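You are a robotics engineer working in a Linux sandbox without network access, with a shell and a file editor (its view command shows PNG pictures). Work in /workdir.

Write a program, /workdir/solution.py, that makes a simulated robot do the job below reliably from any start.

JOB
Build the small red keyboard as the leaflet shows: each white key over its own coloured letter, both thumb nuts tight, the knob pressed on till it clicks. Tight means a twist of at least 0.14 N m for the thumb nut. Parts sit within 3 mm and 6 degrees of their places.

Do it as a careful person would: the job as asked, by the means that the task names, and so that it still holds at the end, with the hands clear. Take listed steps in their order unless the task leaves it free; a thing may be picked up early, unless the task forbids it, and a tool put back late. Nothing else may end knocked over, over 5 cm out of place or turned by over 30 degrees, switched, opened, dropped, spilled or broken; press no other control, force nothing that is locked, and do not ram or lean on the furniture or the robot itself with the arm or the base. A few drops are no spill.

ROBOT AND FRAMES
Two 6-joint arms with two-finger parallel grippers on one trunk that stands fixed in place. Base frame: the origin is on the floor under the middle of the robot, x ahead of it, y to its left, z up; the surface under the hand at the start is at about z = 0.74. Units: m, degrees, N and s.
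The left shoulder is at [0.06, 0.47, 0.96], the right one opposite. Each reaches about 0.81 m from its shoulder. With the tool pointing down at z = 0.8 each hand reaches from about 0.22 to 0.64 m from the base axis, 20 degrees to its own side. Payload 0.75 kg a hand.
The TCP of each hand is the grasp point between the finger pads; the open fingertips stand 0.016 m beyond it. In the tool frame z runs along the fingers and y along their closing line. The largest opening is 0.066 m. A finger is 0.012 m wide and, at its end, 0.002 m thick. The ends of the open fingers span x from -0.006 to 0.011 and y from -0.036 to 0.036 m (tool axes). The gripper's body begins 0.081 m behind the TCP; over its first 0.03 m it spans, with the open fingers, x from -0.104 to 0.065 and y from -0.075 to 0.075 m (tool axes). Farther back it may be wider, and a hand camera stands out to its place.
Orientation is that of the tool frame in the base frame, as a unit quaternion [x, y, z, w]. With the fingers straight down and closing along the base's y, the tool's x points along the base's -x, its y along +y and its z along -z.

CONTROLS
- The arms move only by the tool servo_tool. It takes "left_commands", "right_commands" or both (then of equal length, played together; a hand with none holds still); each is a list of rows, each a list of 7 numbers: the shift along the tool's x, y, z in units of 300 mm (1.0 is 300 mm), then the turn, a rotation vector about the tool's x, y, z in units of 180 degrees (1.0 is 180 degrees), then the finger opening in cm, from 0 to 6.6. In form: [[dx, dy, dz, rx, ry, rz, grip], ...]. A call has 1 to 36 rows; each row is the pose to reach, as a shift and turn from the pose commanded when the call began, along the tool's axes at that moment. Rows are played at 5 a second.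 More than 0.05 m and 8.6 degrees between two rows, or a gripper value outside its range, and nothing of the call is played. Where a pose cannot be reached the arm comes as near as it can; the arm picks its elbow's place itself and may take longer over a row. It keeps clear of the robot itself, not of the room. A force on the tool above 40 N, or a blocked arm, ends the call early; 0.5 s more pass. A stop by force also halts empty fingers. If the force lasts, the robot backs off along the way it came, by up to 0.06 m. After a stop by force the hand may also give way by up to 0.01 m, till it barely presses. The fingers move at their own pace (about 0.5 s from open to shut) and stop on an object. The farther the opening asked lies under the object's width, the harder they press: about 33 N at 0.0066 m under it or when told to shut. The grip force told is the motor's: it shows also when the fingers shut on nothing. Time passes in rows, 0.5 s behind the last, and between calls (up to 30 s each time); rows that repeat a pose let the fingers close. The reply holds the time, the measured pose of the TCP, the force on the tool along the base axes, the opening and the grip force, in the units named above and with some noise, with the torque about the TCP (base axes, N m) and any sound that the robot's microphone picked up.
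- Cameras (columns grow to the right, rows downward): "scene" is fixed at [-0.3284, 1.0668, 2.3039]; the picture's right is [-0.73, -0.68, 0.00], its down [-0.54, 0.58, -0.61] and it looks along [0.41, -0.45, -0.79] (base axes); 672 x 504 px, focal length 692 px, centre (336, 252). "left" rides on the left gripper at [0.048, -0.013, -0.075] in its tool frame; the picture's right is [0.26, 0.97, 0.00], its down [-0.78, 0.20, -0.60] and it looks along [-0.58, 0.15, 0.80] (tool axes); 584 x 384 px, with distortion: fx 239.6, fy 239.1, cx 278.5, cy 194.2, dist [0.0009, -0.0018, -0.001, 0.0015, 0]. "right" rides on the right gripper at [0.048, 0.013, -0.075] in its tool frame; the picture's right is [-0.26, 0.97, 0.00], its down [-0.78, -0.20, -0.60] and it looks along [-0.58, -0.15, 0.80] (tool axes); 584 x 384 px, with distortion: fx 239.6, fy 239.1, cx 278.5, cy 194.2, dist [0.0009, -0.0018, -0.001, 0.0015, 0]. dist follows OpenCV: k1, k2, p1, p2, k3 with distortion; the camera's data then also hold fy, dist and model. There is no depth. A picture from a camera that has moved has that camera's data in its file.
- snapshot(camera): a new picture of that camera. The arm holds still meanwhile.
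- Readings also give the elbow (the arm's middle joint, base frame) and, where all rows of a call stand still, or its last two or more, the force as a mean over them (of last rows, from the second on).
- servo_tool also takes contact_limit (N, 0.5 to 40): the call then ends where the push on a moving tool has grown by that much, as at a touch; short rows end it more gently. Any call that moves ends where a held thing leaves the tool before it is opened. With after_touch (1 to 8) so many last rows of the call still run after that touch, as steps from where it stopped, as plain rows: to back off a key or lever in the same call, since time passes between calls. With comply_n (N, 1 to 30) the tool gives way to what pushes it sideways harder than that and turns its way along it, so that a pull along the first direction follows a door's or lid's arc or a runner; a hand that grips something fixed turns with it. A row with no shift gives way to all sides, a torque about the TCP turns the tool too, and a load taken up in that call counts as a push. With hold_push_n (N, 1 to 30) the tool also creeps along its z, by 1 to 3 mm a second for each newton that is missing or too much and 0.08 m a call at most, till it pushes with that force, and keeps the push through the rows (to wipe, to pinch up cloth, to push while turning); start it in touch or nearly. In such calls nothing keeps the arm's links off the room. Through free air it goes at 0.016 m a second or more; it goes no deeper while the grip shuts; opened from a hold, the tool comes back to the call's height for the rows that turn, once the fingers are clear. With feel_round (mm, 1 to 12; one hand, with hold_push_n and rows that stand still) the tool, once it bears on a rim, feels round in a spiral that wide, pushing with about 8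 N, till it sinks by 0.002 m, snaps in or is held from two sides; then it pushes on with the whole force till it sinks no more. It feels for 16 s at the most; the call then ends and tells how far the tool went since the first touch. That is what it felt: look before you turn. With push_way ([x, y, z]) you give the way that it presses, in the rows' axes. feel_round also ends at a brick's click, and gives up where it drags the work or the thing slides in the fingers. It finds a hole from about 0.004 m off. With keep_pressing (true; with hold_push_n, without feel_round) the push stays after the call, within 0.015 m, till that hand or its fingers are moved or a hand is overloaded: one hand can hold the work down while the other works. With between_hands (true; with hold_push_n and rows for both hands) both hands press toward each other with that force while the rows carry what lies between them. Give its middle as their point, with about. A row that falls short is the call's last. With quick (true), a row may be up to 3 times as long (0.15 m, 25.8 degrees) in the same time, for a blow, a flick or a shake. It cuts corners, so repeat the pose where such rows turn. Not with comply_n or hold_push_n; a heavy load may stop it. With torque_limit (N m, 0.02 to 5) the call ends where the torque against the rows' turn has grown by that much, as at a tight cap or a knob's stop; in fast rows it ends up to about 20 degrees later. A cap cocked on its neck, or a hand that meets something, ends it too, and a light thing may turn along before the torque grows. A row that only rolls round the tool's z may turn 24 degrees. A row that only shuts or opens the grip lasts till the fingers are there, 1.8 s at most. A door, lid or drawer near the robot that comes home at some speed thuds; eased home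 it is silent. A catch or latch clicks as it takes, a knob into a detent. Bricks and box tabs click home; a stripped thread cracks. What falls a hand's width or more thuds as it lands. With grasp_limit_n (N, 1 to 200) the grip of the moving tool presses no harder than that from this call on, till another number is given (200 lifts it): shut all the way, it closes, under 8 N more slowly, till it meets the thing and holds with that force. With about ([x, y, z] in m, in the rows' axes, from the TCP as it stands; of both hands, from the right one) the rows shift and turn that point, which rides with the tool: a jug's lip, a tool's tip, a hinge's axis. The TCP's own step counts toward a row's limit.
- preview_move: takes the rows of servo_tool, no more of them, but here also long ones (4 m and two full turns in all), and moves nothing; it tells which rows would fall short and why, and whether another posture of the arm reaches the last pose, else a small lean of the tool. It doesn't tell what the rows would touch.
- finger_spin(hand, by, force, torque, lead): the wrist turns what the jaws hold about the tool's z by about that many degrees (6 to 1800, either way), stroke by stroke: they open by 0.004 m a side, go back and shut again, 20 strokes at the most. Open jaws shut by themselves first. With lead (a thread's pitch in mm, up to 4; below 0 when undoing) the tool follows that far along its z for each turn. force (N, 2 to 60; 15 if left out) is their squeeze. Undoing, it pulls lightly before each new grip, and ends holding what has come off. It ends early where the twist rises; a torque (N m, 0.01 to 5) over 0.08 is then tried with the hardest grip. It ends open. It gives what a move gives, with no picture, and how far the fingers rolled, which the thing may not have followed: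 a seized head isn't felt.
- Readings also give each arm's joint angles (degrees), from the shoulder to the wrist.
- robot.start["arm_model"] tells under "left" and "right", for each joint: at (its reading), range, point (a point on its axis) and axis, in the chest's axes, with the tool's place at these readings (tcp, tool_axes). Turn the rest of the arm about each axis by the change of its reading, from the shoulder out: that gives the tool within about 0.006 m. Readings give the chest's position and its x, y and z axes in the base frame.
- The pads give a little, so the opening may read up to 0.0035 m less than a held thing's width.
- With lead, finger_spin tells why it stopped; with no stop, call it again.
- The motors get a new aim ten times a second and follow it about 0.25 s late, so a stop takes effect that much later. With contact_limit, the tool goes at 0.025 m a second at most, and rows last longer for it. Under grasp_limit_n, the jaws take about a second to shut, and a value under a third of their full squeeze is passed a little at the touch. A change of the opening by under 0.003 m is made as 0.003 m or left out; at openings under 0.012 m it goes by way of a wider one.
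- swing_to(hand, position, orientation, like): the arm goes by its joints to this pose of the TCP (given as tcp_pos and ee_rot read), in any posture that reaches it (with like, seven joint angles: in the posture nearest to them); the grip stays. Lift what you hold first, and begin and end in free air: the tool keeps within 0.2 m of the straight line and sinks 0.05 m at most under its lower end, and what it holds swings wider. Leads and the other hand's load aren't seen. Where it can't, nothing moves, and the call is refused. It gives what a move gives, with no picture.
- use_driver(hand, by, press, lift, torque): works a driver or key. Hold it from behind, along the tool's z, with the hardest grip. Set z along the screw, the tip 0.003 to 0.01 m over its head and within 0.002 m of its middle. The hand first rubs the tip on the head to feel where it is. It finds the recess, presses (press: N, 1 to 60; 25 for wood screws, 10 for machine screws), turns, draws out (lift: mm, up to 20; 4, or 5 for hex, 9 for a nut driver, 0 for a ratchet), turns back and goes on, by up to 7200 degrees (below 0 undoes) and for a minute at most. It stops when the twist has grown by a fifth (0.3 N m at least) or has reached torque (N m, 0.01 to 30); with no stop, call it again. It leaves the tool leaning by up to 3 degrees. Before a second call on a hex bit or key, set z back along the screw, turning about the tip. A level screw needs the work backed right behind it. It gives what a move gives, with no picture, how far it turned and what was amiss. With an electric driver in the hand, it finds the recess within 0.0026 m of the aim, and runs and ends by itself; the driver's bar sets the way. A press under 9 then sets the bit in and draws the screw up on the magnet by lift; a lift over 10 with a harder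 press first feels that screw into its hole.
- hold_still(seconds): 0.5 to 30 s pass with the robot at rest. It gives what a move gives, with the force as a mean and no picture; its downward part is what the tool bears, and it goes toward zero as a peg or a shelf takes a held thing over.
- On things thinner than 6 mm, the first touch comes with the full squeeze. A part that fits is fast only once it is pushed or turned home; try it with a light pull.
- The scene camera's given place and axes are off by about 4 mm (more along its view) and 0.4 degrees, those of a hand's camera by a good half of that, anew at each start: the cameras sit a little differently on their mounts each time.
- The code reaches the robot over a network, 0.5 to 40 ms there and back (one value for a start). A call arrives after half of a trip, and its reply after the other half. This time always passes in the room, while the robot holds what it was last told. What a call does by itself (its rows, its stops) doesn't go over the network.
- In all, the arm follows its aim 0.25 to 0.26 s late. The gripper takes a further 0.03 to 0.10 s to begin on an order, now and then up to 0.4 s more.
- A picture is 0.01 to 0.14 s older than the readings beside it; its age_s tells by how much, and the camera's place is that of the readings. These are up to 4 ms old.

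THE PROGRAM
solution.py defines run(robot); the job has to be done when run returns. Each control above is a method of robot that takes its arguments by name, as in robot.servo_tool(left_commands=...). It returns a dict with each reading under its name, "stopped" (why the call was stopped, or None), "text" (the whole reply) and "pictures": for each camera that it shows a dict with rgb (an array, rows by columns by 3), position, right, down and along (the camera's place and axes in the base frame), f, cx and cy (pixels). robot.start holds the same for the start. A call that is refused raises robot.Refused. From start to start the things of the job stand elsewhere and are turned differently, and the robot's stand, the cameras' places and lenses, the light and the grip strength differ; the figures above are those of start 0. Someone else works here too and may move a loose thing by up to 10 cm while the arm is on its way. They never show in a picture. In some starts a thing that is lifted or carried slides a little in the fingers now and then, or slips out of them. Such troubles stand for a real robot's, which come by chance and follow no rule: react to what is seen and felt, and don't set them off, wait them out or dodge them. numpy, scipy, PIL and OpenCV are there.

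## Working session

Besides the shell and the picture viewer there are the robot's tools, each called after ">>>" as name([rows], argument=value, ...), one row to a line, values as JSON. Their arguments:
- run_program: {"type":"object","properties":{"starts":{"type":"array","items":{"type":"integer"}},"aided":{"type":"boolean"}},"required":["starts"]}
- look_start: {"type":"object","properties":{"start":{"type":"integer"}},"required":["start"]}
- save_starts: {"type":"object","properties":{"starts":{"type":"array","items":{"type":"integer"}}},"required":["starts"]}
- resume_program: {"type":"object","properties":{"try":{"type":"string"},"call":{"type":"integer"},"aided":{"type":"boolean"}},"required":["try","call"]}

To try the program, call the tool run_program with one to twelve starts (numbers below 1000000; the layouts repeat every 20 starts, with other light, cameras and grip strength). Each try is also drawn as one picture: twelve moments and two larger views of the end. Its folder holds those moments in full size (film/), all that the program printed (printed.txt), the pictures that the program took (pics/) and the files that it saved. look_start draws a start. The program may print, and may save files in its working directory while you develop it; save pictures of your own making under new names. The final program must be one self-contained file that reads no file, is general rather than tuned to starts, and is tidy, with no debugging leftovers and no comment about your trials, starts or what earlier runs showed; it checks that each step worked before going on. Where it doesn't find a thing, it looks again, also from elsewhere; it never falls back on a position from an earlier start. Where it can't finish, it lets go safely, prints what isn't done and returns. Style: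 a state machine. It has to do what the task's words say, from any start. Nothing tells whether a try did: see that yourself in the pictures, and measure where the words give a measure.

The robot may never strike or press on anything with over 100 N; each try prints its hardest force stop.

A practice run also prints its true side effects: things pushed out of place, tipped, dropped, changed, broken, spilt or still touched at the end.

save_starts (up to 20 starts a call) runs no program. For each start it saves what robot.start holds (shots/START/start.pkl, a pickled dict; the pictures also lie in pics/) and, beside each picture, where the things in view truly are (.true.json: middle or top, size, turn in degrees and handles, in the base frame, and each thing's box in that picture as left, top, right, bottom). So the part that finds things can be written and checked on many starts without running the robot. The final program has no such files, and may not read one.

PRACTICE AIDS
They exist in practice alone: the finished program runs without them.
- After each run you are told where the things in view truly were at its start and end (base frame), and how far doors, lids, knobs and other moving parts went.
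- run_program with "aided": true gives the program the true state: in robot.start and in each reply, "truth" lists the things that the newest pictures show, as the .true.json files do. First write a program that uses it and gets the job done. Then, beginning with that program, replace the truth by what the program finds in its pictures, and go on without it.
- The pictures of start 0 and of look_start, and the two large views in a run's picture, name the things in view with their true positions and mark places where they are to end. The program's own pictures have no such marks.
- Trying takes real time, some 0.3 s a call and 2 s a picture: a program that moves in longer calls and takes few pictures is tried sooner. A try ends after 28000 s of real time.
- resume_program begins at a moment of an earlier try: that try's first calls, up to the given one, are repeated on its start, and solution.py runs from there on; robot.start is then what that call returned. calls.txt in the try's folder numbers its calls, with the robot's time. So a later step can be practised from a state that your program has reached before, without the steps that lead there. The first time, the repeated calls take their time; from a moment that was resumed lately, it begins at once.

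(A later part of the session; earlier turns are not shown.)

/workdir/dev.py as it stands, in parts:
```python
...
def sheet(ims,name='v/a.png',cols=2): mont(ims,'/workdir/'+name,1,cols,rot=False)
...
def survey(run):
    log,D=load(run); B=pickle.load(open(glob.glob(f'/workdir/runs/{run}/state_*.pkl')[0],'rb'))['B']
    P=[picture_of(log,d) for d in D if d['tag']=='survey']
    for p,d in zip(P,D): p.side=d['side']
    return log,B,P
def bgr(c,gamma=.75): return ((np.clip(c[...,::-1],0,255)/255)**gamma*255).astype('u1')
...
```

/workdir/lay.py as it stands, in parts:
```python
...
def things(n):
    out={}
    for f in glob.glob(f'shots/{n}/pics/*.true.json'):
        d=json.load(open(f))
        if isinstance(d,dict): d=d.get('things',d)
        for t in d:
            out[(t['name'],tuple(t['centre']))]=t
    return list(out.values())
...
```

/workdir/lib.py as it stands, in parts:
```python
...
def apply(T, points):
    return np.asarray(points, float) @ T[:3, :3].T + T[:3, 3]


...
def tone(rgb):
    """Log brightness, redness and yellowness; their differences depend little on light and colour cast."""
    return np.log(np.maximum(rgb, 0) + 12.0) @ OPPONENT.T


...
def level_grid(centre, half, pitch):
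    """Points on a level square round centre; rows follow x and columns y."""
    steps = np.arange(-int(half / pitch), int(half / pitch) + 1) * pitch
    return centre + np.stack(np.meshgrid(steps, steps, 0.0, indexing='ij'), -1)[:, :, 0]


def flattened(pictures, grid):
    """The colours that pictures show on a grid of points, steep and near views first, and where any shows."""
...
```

```bash
cd /workdir; cat lay.py t_rough.py mont.py; cat x_keys.py; python -c "
import lay
for t in lay.things(0): print(t)" | cut -c1-260
```

```text
import pickle,json,glob,numpy as np,cv2
def things(n):
    out={}
    for f in glob.glob(f'shots/{n}/pics/*.true.json'):
        d=json.load(open(f))
        if isinstance(d,dict): d=d.get('things',d)
        for t in d:
            out[(t['name'],tuple(t['centre']))]=t
    return list(out.values())
if __name__=='__main__':
    print(json.dumps(things(0)[:2]))
    ims=[]
    for n in range(20):
        im=np.full((240,560,3),40,np.uint8)
        P=lambda x,y:(int((820-y)*0.46),int((660-x)*0.46))
        for t in things(n):
            c=np.array(t['centre'])*1000; s=np.array(t['size'])*1000; a=np.radians(t['yaw']); R=np.array([[np.cos(a),-np.sin(a)],[np.sin(a),np.cos(a)]])
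            pts=np.array([P(*(c[:2]+R@(np.array(k)*s[:2]/2))) for k in [(-1,-1),(1,-1),(1,1),(-1,1)]])
            col=(0,0,200) if 'case' in t['name'] else (255,255,255) if s[1]>100 and 'key' in t['name'] and 'rail' not in t['name'] else (0,200,255) if 'nut' in t['name'] else (255,0,255) if 'knob' in t['name'] else (40,100,160) if 'rail' in t['name'] else (255,150,0)
            cv2.polylines(im,[pts],True,col,1,cv2.LINE_AA)
            if 'piano' in t['name']: cv2.circle(im,P(*(c[:2]+R@[0,-s[1]*.38])),2,col,-1)
        for sg in (1,-1): cv2.circle(im,P(60,470*sg),int(597*.46),(0,120,0),1)
        cv2.putText(im,str(n),(5,20),0,.7,(0,255,255),2); cv2.rectangle(im,(0,0),(559,239),(90,90,90),1)
        ims.append(im)
    ims.append(np.zeros_like(ims[0]))
    cv2.imwrite('v/a.png',np.vstack([np.hstack(ims[i:i+3]) for i in range(0,21,3)]))
from dev import *
ims=[]
for n,x in ((0,-310),(1,310),(8,310),(6,-310),(6,310),(2,310)):
    log,B,P=survey(f'022_start{n}'); c=np.r_[apply(B.case,(x,0,0))[:2],766]; g=level_grid(c,230,.8); im=np.ascontiguousarray(bgr(flattened(P,g)[0])); t=time.time()
    for kind,cue,angs,k,col in (('D',blue_light,range(0,360,6),7,(0,0,255)),('black',blue_light,range(0,180,6),5,(255,0,0)),('rail',redness,range(0,180,4),2,(0,255,0)),('nut',yellowness,[0],4,(0,255,255)),('knob',blue_light,[0],0,(255,0,255))):
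        b=BODIES[kind]; out=[]
        for l,T in matches(P,b,cue,[resting(kind,c[:2],746,turn(Z,a)) for a in angs],220,2):
            th=Thing(kind,T)
            if len(out)<k and not any(map(th.overlaps,out)):
                out.append(th); q=lambda p:np.int32(((apply(T,p)-g[0,0])/.8)[:,1::-1])
                for pc in b.pieces[:2]: cv2.polylines(im,[q(pc.upper)],True,col,1)
                cv2.putText(im,'%.0f'%(100*l),tuple(map(int,q([b.centre])[0])),0,.5,col,2)
    print(time.time()-t); ims.append(im)
sheet(ims,cols=3)
import sys,cv2,numpy as np,glob,os
def mont(files,dst,s=1.6,cols=2,rot=True,box=None):
    ims=[]
    for f in files:
        im=cv2.imread(f) if isinstance(f,str) else f
        if rot and im.shape[0]==384: im=np.ascontiguousarray(im[::-1,::-1])
        if box: im=im[box[1]:box[3],box[0]:box[2]]
        im=cv2.resize(im,None,fx=s,fy=s,interpolation=cv2.INTER_CUBIC)
        if isinstance(f,str): cv2.putText(im,os.path.basename(f)[:-4],(5,18),0,0.6,(0,255,255),2)
        ims.append(im)
    h=max(i.shape[0] for i in ims); w=max(i.shape[1] for i in ims)
    ims=[cv2.copyMakeBorder(i,0,h-i.shape[0],0,w-i.shape[1],0) for i in ims]
    while len(ims)%cols: ims.append(np.zeros_like(ims[0]))
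    cv2.imwrite(dst,np.vstack([np.hstack(ims[i:i+cols]) for i in range(0,len(ims),cols)]))
if __name__=='__main__':
    a=sys.argv
    mont(a[4:],a[1],float(a[2]),int(a[3]))
def main(robot):
    L, R = Arm(robot, 'left'), Arm(robot, 'right')
    R.move(shift(330, -330, 960) @ DOWN)
    case = quick_cal(robot, L); placed = []
    tr = {tuple(t['centre']): t for name, kw, r in robot.log for t in r.get('truth') or []}.values()
    c = [t for t in tr if 'case' in t['name']][0]; C = shift(c['centre'][0] * 1000, c['centre'][1] * 1000, 740) @ turn(Z, c['yaw'])
    G = shift(*(case[:3, 3] - C[:3, 3])); G = case @ inverse(C)
    left = sorted([t for t in tr if t['centre'][1] > c['centre'][1] + .1 and 'piano' in t['name']], key=lambda t: t['centre'][1])
    kinds = ['E', 'black', 'B', 'black', 'C', 'black', 'G']
    things = [[k, G @ shift(t['centre'][0] * 1000, t['centre'][1] * 1000, 746) @ turn(Z, t['yaw'])] for k, t in zip(kinds, left)]
    t = [t for t in tr if 'rail' in t['name']][0]; things.append(['rail', G @ shift(t['centre'][0] * 1000, t['centre'][1] * 1000, 746) @ turn(Z, (t['yaw'] + 180) % 180 - 180)])
    blacks = [-73.1, -44.4, 49.6]
    try:
      for th in [things[i] for i in (4, 0, 6, 2, 1, 3, 5, 7)]:
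        kind, T = th; body = BODIES[kind]; things = [x for x in things if x is not th]
        others = [(BODIES[k], U) for k, U in things]
        if kind == 'black': g, width, seat, holes, touch, rel = grasp_at((0, -10, 22.5), 90), 11.7, shift(blacks.pop(0), 5, BED), [(0, 31.5, 0), (0, -26.5, 0)], 19, 1
        elif kind == 'rail': g, width, seat, holes, touch, rel = grasp_at((-23, 0, 5), 180), 22, shift(0, PIN_ROW, DECK), [(-108, 0, 0), (108, 0, 0)], 23.5, 1
        else: g, width, seat, holes, touch, rel = grasp_at((0, -30, 13), 90), 22.2, shift(WHITE_PLACES[kind], -20, BED), [(sum(TAILS[kind]) / 2, 56.5, 0), (0, -35.5, 0)], 19, 9
        L.opening = 66
        L.move(shift(z=max(0, 860 - L.tool[2, 3])) @ L.tool, L.viewpoint(apply(T, body.centre), heading(T[:3, 1]) - 90 * (kind == 'rail'), 0, 170))
        p = snap(robot, L, 'see', kind=kind); f = fit([p], body, T, stiffness([4, 4, .7], [.5, .5, 2]), others, 8); T = f.pose; note(T=T, score=f.score)
        L.opening = width + 16
        L.move(shift(z=35) @ T @ g); p2 = snap(robot, L, 'over', kind=kind); f = fit([p, p2], body, T, stiffness([4, 4, 1], [.5, .5, 2]), others, 4); T = f.pose; note(T=T, score=f.score)
        L.move(shift(z=12) @ T @ g, pace=8); L.ease(T @ g, [TIP]); e = tw(inverse(T @ g) @ L.tool); L.grip(0); gap = L.gap
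        held = inverse(L.tool) @ T
        L.move(shift(z=45) @ L.tool, pace=15); p = snap(robot, L, 'held', kind=kind)
        f = fit([p], body, p.tool @ inverse(g), stiffness(1.5, 1), others, 6); held = inverse(p.tool) @ f.pose; note(T=f.pose, score=f.score)
        print(kind, 'grasp err', e[:3], 'gap %.1f' % gap, 'held', tw(g @ held), '%.2f %d' % (f.score, f.extent))
        scene = lambda: [(BODIES[k], case @ U) for k, U in placed]
        goal = lambda h: case @ shift(z=h) @ seat @ inverse(held)
        L.move(shift(z=860 - L.tool[2, 3]) @ L.tool, goal(touch + 50), goal(touch + 22), pace=22)
        p = snap(robot, L, 'hover', kind=kind)
        f = fit([p], body, p.tool @ held, stiffness(1.5, 1), scene() + [(CASE, case)], 4); h2 = inverse(p.tool) @ f.pose
        fc = fit([p], CASE, case, stiffness([1.5, 1.5, .3], [.05, .05, .4]), scene() + [(body, f.pose)], 4); note(T=f.pose, score=f.score, case=fc.pose, placed=list(placed))
        print('  held change', tw(inverse(held) @ h2), '%.2f' % f.score, 'case change', tw(inverse(case) @ fc.pose), '%.2f %d' % (fc.score, fc.extent)); held, case = h2, fc.pose
        guides = apply(held, holes); offs = []
        for h in (15, 9, 4): L.ease(goal(touch + h), guides); offs.append(L.off(goal(0), guides))
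        for k in range(5):
            if offs[-1] < .5: break
            L.ease(goal(touch + 3.5), guides); offs.append(L.off(goal(0), guides))
        L.ease(goal(touch - 7), guides, learn=0); e1 = tw(inverse(case @ seat) @ L.tool @ held)
        L.ease(goal(rel), guides, learn=0); e2 = tw(inverse(case @ seat) @ L.tool @ held)
        p = snap(robot, L, 'down', kind=kind); f = fit([p], body, p.tool @ held, stiffness(1.5, 2), scene() + [(CASE, case)], 6); note(T=f.pose, score=f.score, case=case, placed=list(placed))
        print('  offs', np.array(offs), e1[:3], e2[:3], 'seen', tw(inverse(case @ seat) @ f.pose), '%.2f' % f.score)
        L.grip(width + 6); L.move(shift(z=25) @ L.tool, pace=12); L.opening = 66
        L.move(L.viewpoint(apply(case @ seat, body.centre), 0, 0, 170)); p = snap(robot, L, 'done', kind=kind)
        f = fit([p], body, case @ seat, stiffness(3, 2), scene() + [(CASE, case)], 6); note(T=f.pose, score=f.score, case=case, placed=list(placed))
        print('  seated', tw(inverse(case @ seat) @ f.pose), '%.2f' % f.score); placed.append((kind, seat))
    finally: dump()
{'name': 'small keyboard case', 'centre': [0.418, 0.274, 0.77], 'size': [0.24, 0.195, 0.06], 'yaw': -93.0, 'tilt': 0, 'foot_top_z': [0.74, 0.799], 'box': [187, 6, 379, 185]}
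{'name': 'piano key', 'centre': [0.481, 0.628, 0.756], 'size': [0.022, 0.135, 0.02], 'yaw': -94.0, 'tilt': 0, 'foot_top_z': [0.746, 0.766], 'box': [432, 146, 489, 206]}
{'name': 'piano key', 'centre': [0.481, -0.016, 0.756], 'size': [0.022, 0.135, 0.02], 'yaw': -92.0, 'tilt': 0, 'foot_top_z': [0.746, 0.766], 'box': [49, 62, 88, 131]}
{'name': 'piano key', 'centre': [0.47, 0.464, 0.756], 'size': [0.022, 0.135, 0.02], 'yaw': -94.0, 'tilt': 0, 'foot_top_z': [0.746, 0.766], 'box': [363, 121, 403, 169]}
{'name': 'piano key', 'centre': [0.512, -0.158, 0.756], 'size': [0.022, 0.135, 0.02], 'yaw': -98.0, 'tilt': 0, 'foot_top_z': [0.746, 0.766], 'box': [-26, 71, -1, 131]}
{'name': 'piano key', 'centre': [0.49, 0.728, 0.756], 'size': [0.022, 0.135, 0.02], 'yaw': 72.0, 'tilt': 0, 'foot_top_z': [0.746, 0.766], 'box': [459, 163, 537, 221]}
{'name': 'piano key', 'centre': [0.483, 0.083, 0.756], 'size': [0.022, 0.135, 0.02], 'yaw': -92.0, 'tilt': 0, 'foot_top_z': [0.746, 0.766], 'box': [129, 80, 154, 127]}
{'name': 'piano key', 'centre': [0.476, 0.546, 0.756], 'size': [0.022, 0.135, 0.02], 'yaw': -94.0, 'tilt': 0, 'foot_top_z': [0.746, 0.766], 'box': [398, 134, 447, 187]}
{'name': 'wide piano key', 'centre': [0.479, -0.065, 0.756], 'size': [0.022, 0.135, 0.02], 'yaw': -92.0, 'tilt': 0, 'foot_top_z': [0.746, 0.766], 'box': [6, 53, 60, 134]}
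{'name': 'piano key', 'centre': [0.484, 0.669, 0.762], 'size': [0.012, 0.085, 0.032], 'yaw': -94.0, 'tilt': 0, 'foot_top_z': [0.746, 0.777], 'box': [450, 164, 497, 207]}
{'name': 'piano key', 'centre': [0.478, 0.587, 0.762], 'size': [0.012, 0.085, 0.032], 'yaw': -94.0, 'tilt': 0, 'foot_top_z': [0.746, 0.777], 'box': [416, 154, 457, 197]}
{'name': 'piano key', 'centre': [0.473, 0.505, 0.762], 'size': [0.012, 0.085, 0.032], 'yaw': -94.0, 'tilt': 0, 'foot_top_z': [0.746, 0.777], 'box': [383, 143, 415, 181]}
{'name': 'piano key', 'centre': [0.482, 0.033, 0.762], 'size': [0.012, 0.085, 0.032], 'yaw': -92.0, 'tilt': 0, 'foot_top_z': [0.746, 0.777], 'box': [94, 91, 119, 129]}
{'name': 'piano key', 'centre': [0.362, -0.1, 0.762], 'size': [0.012, 0.085, 0.032], 'yaw': 31.0, 'tilt': 0, 'foot_top_z': [0.746, 0.777], 'box': [-25, -7, 9, 14]}
{'name': 'key rail', 'centre': [0.368, 0.594, 0.753], 'size': [0.238, 0.022, 0.014], 'yaw': -94.0, 'tilt': 0, 'foot_top_z': [0.746, 0.76], 'box': [406, 89, 545, 144]}
{'name': 'thumb nut', 'centre': [0.556, 0.045, 0.752], 'size': [0.022, 0.022, 0.013], 'yaw': -141.0, 'tilt': 0, 'foot_top_z': [0.746, 0.759]}
```

View /workdir/start0/pics/000_scene.png

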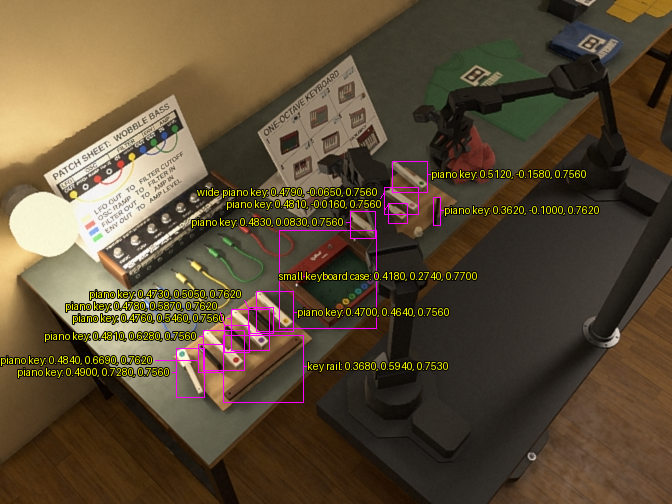

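```bash
cd /workdir; cat > t_m2.py <<'E'
from dev import *
ims=[]
for n in map(int,sys.argv[1:]):
    log,B,P=survey(f'022_start{n}')
    xs,ys=np.meshgrid(np.arange(-520,520,.65),np.arange(190,-190,-.65)); g=apply(B.case,np.stack([xs,ys,0*xs+20],-1))
    ims.append(bgr(flattened(P,g)[0]))
cv2.imwrite('v/a.png',np.vstack(ims))
E
python t_m2.py 0 8
```

```text
(no output)
```

View /workdir/v/a.png

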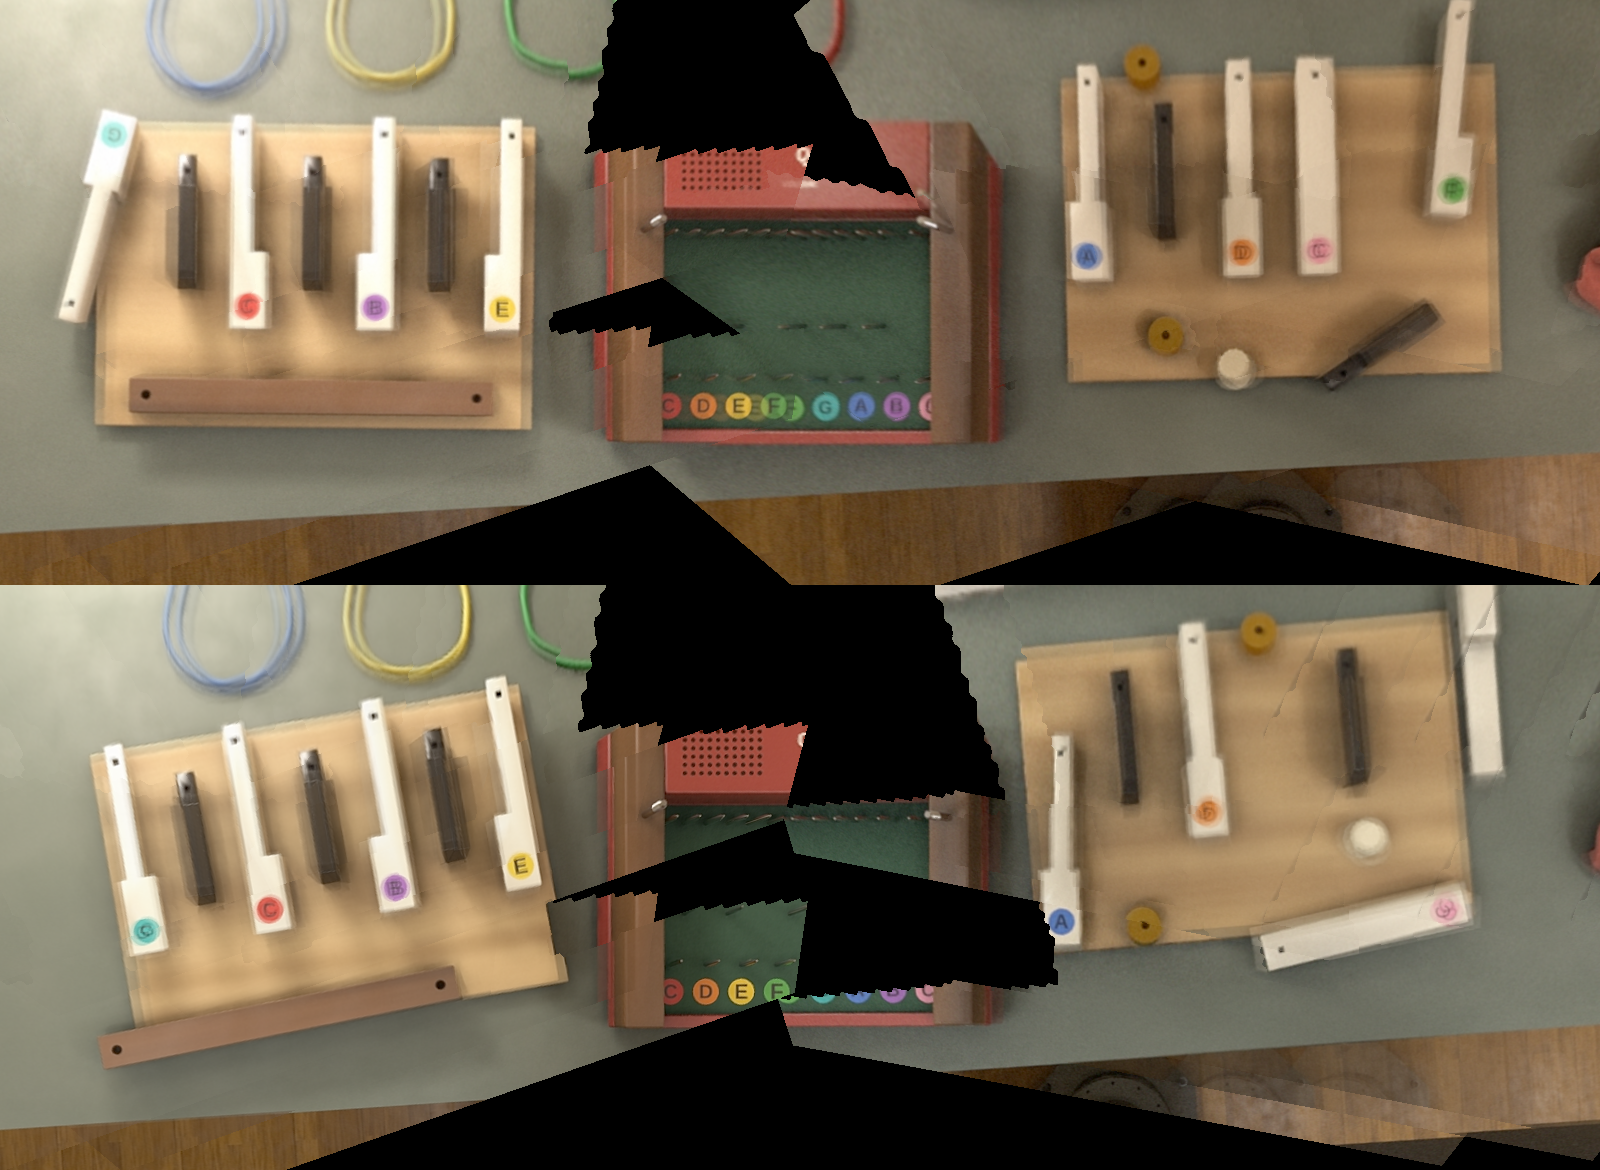

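```bash
cd /workdir; cat > t_exp.py <<'E'
from dev import *
for n in range(9):
    log,B,P=survey(f'022_start{n}')
    xs,ys=np.meshgrid(np.arange(-520,520,4.),np.arange(150,-110,-4.)); g=apply(B.case,np.stack([xs,ys,0*xs+6],-1))
    F=[flattened([p],g) for p in P]; out=[]
    for i in range(len(P)-1):
        m=F[i][1]&F[i+1][1]&(abs(xs)>140)
        if m.sum()>300:
            d=np.median(tone(F[i+1][0][m])-tone(F[i][0][m]),0); out.append('%s%s %.2f,%.2f,%.2f'%(P[i].side[0],P[i+1].side[0],*d))
    print(n,' | '.join(out)); print('   mean',np.array([p.rgb.mean() for p in P]).round(0))
E
python t_exp.py; cat t_col.py
```

```text
0 ll -0.01,0.00,0.00 | lr -0.01,0.01,0.03 | rr -0.09,0.00,0.01 | rr 0.04,-0.00,-0.00 | rr 0.02,-0.00,-0.01 | ll 0.03,-0.00,-0.00 | ll 0.04,0.00,0.01 | ll 0.01,-0.00,-0.01 | ll -0.04,0.00,0.00 | ll 0.01,-0.00,0.01
   mean [ 60.  73.  75.  59.  62.  66.  78.  99. 111.  88.  85. 112.]
1 ll -0.17,0.01,0.01 | lr 0.36,0.00,-0.13 | rr -0.03,0.00,0.02 | rr -0.05,-0.00,-0.00 | rr -0.02,-0.00,-0.01 | ll -0.01,-0.00,-0.00 | ll -0.05,0.00,0.01 | ll 0.05,0.00,-0.00 | ll -0.02,0.00,0.00 | ll -0.04,-0.00,0.00
   mean [ 64.  67.  85.  71.  64.  75.  87. 104. 108.  91.  94. 114.]
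2 rl -0.03,-0.02,-0.03 | lr 0.04,0.01,0.01 | rr -0.04,0.00,0.01 | rr 0.13,-0.00,-0.01 | rr -0.12,-0.00,-0.00 | ll 0.08,-0.00,-0.01 | ll -0.02,0.00,0.00 | ll 0.02,0.00,0.00 | ll -0.01,0.00,0.00 | ll -0.01,-0.00,0.00
   mean [70. 74. 70. 62. 71. 62. 71. 86. 89. 79. 79. 93.]
3 ll -0.02,0.00,0.00 | lr 0.13,-0.02,-0.03 | rr -0.01,0.00,0.01 | rr 0.03,-0.00,-0.00 | rr 0.06,-0.00,-0.01 | ll 0.03,-0.00,-0.00 | ll -0.03,0.00,0.00 | ll 0.06,0.00,-0.01 | ll -0.07,0.00,0.01 | ll -0.04,-0.00,0.01
   mean [68. 77. 77. 72. 73. 76. 77. 91. 95. 87. 84. 92.]
4 ll 0.04,0.00,0.01 | lr -0.07,-0.01,-0.01 | rr 0.04,0.00,0.00 | rr 0.03,-0.00,-0.00 | rr 0.06,-0.00,-0.01 | ll -0.05,-0.00,0.00 | ll 0.07,-0.00,0.00 | ll -0.04,0.00,-0.01 | ll 0.03,0.00,0.00 | ll -0.04,-0.00,0.01
   mean [ 78.  91.  73.  70.  74.  79.  93. 102. 119.  91.  96. 112.]
5 rr 0.05,-0.00,-0.01 | rr -0.09,0.00,-0.00 | rr 0.03,0.00,0.01 | rr 0.00,-0.00,0.00 | rr 0.04,-0.00,-0.01 | ll -0.04,0.00,0.01 | ll 0.06,-0.00,0.00 | ll 0.10,-0.00,-0.01 | ll -0.08,0.00,0.01 | ll -0.03,-0.00,0.01
   mean [ 73.  80.  66.  73.  75.  70.  84.  92. 109. 103.  96. 111.]
6 ll 0.00,0.00,0.00 | lr 0.08,0.01,-0.01 | rr 0.02,0.00,0.01 | rr 0.05,-0.00,-0.01 | rr 0.02,-0.00,-0.01 | ll 0.03,-0.00,-0.00 | ll -0.04,0.00,0.00 | ll 0.06,-0.00,-0.01 | ll -0.03,0.00,0.00 | ll -0.13,-0.00,0.01
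   mean [ 65.  75.  67.  64.  64.  66.  77.  90. 100.  86.  85.  91.]
7 ll -0.08,0.00,0.00 | lr 0.00,0.03,0.04 | rr 0.12,-0.00,0.00 | rr 0.04,-0.00,-0.00 | rr -0.00,0.00,-0.01 | ll 0.00,-0.00,-0.00 | ll 0.01,0.00,0.00 | ll -0.03,0.00,-0.00 | ll 0.02,0.00,0.00 | ll -0.12,-0.00,0.00
   mean [ 75.  77.  76.  77.  81.  81.  84.  94. 103.  85.  87.  92.]
8 rr -0.03,-0.00,-0.01 | rr 0.03,-0.00,0.00 | rr -0.02,0.00,0.02 | rr 0.07,-0.00,-0.01 | rr -0.03,-0.00,-0.01 | ll -0.04,-0.00,0.00 | ll 0.01,0.00,0.00 | ll 0.02,-0.00,-0.00 | ll 0.05,0.00,0.00 | ll -0.04,-0.00,0.01
   mean [ 72.  85.  86.  72.  73.  81.  77.  92. 101.  81.  88. 105.]
from dev import *
import lay
R={}
for n in range(9):
    log,B,P=survey(f'022_start{n}'); tr=lay.things(n); c=[t for t in tr if 'case' in t['name']][0]; G=B.case@inverse(shift(c['centre'][0]*1000,c['centre'][1]*1000,740)@turn(Z,c['yaw']))
    def col(pts):
        cc,s=flattened(P,np.array(pts,float)[None]); return np.median(tone(cc[0][s[0]]),0) if s.any() else np.full(3,np.nan)
    ref={}
    for sg in (-1,1):
        g=level_grid(np.r_[apply(B.case,(310*sg,0,0))[:2],746],90,4); t=tone(flattened(P,g)[0]).reshape(-1,3); t=t[t[:,2]>np.percentile(t[:,2],50)]; ref[sg]=np.median(t,0); R.setdefault('ref%d'%sg,[]).append(ref[sg])
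        for X,Y in ((310*sg,165),(500*sg,0),(145*sg,0)): R.setdefault('table%d'%sg,[]).append(col(level_grid(apply(B.case,(X,Y,0)),8,2).reshape(-1,3))-ref[sg])
    for t in tr:
        m=apply(G,np.array(t['centre'])*1000); sg=1 if apply(inverse(B.case),m)[0]>0 else -1; s=np.array(t['size'])*1000; T=shift(*m)@turn(Z,t['yaw']+heading(G[:3,0]))
        if 'case' in t['name']: continue
        k='rail' if 'rail' in t['name'] else 'nut' if 'nut' in t['name'] else 'knob' if 'knob' in t['name'] else 'white' if s[1]>100 else 'black'
        pts=[(x,0,7) for x in range(-80,80,10)] if k=='rail' else circle(0,0,6,6,8) if k in('nut','knob') else [(0,y,10) for y in range(-42,-22,2)] if k=='white' else [(0,y,15) for y in range(-30,15,3)]
        R.setdefault(k+str(sg),[]).append(col(apply(T,pts))-ref[sg])
for k,v in sorted(R.items()): v=np.array(v); print('%-8s'%k,len(v),'min',np.nanmin(v,0),'med',np.nanmedian(v,0),'max',np.nanmax(v,0))
```

```bash
cd /workdir; cat > t_m3.py <<'E'
from dev import *
def above(x,level,width): return 0.5+0.5*np.tanh((x-level)/width)
def classes(t):
    b,r,y=np.moveaxis(t,-1,0)
    return dict(ivory=above(b-.5*y,.5,.12)*above(-y,.15,.06), ebony=above(-b-.8*y,.6,.12)*above(-y,.1,.06)*above(r,-.17,.04), walnut=above(r-.45*y,.045,.02)*above(-r,-.2,.04), brass=above(y-r,.3,.08))
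def normal(B,P):
    for side,sg in (('left',-1),('right',1)):
        Q=[p for p in P if p.side==side]; c,s=flattened(Q,level_grid(np.r_[apply(B.case,(310*sg,0,0))[:2],746],90,4)); t=tone(c[s]); ref=np.median(t[t[:,2]>np.median(t[:,2])],0)
        for p in Q: p.ref=ref
if __name__=='__main__':
  ims=[]
  for n in map(int,sys.argv[1:]):
    log,B,P=survey(f'022_start{n}'); normal(B,P)
    xs,ys=np.meshgrid(np.arange(-540,540,1.1),np.arange(230,-190,-1.1)); g=apply(B.case,np.stack([xs,ys,0*xs+20],-1))
    ims.append(bgr(flattened(P,g)[0]))
    for p in P:
        c=classes(tone(p.rgb)-p.ref); p.rgb=np.float32(sum(c[k][...,None]*np.array(v) for k,v in dict(ivory=(255,255,255),ebony=(0,90,255),walnut=(255,0,0),brass=(255,255,0)).items()))
    ims.append(bgr(flattened(P,g)[0],1))
  sheet(ims)
E
python t_m3.py 1 2 5 6
```

```text
(no output)
```

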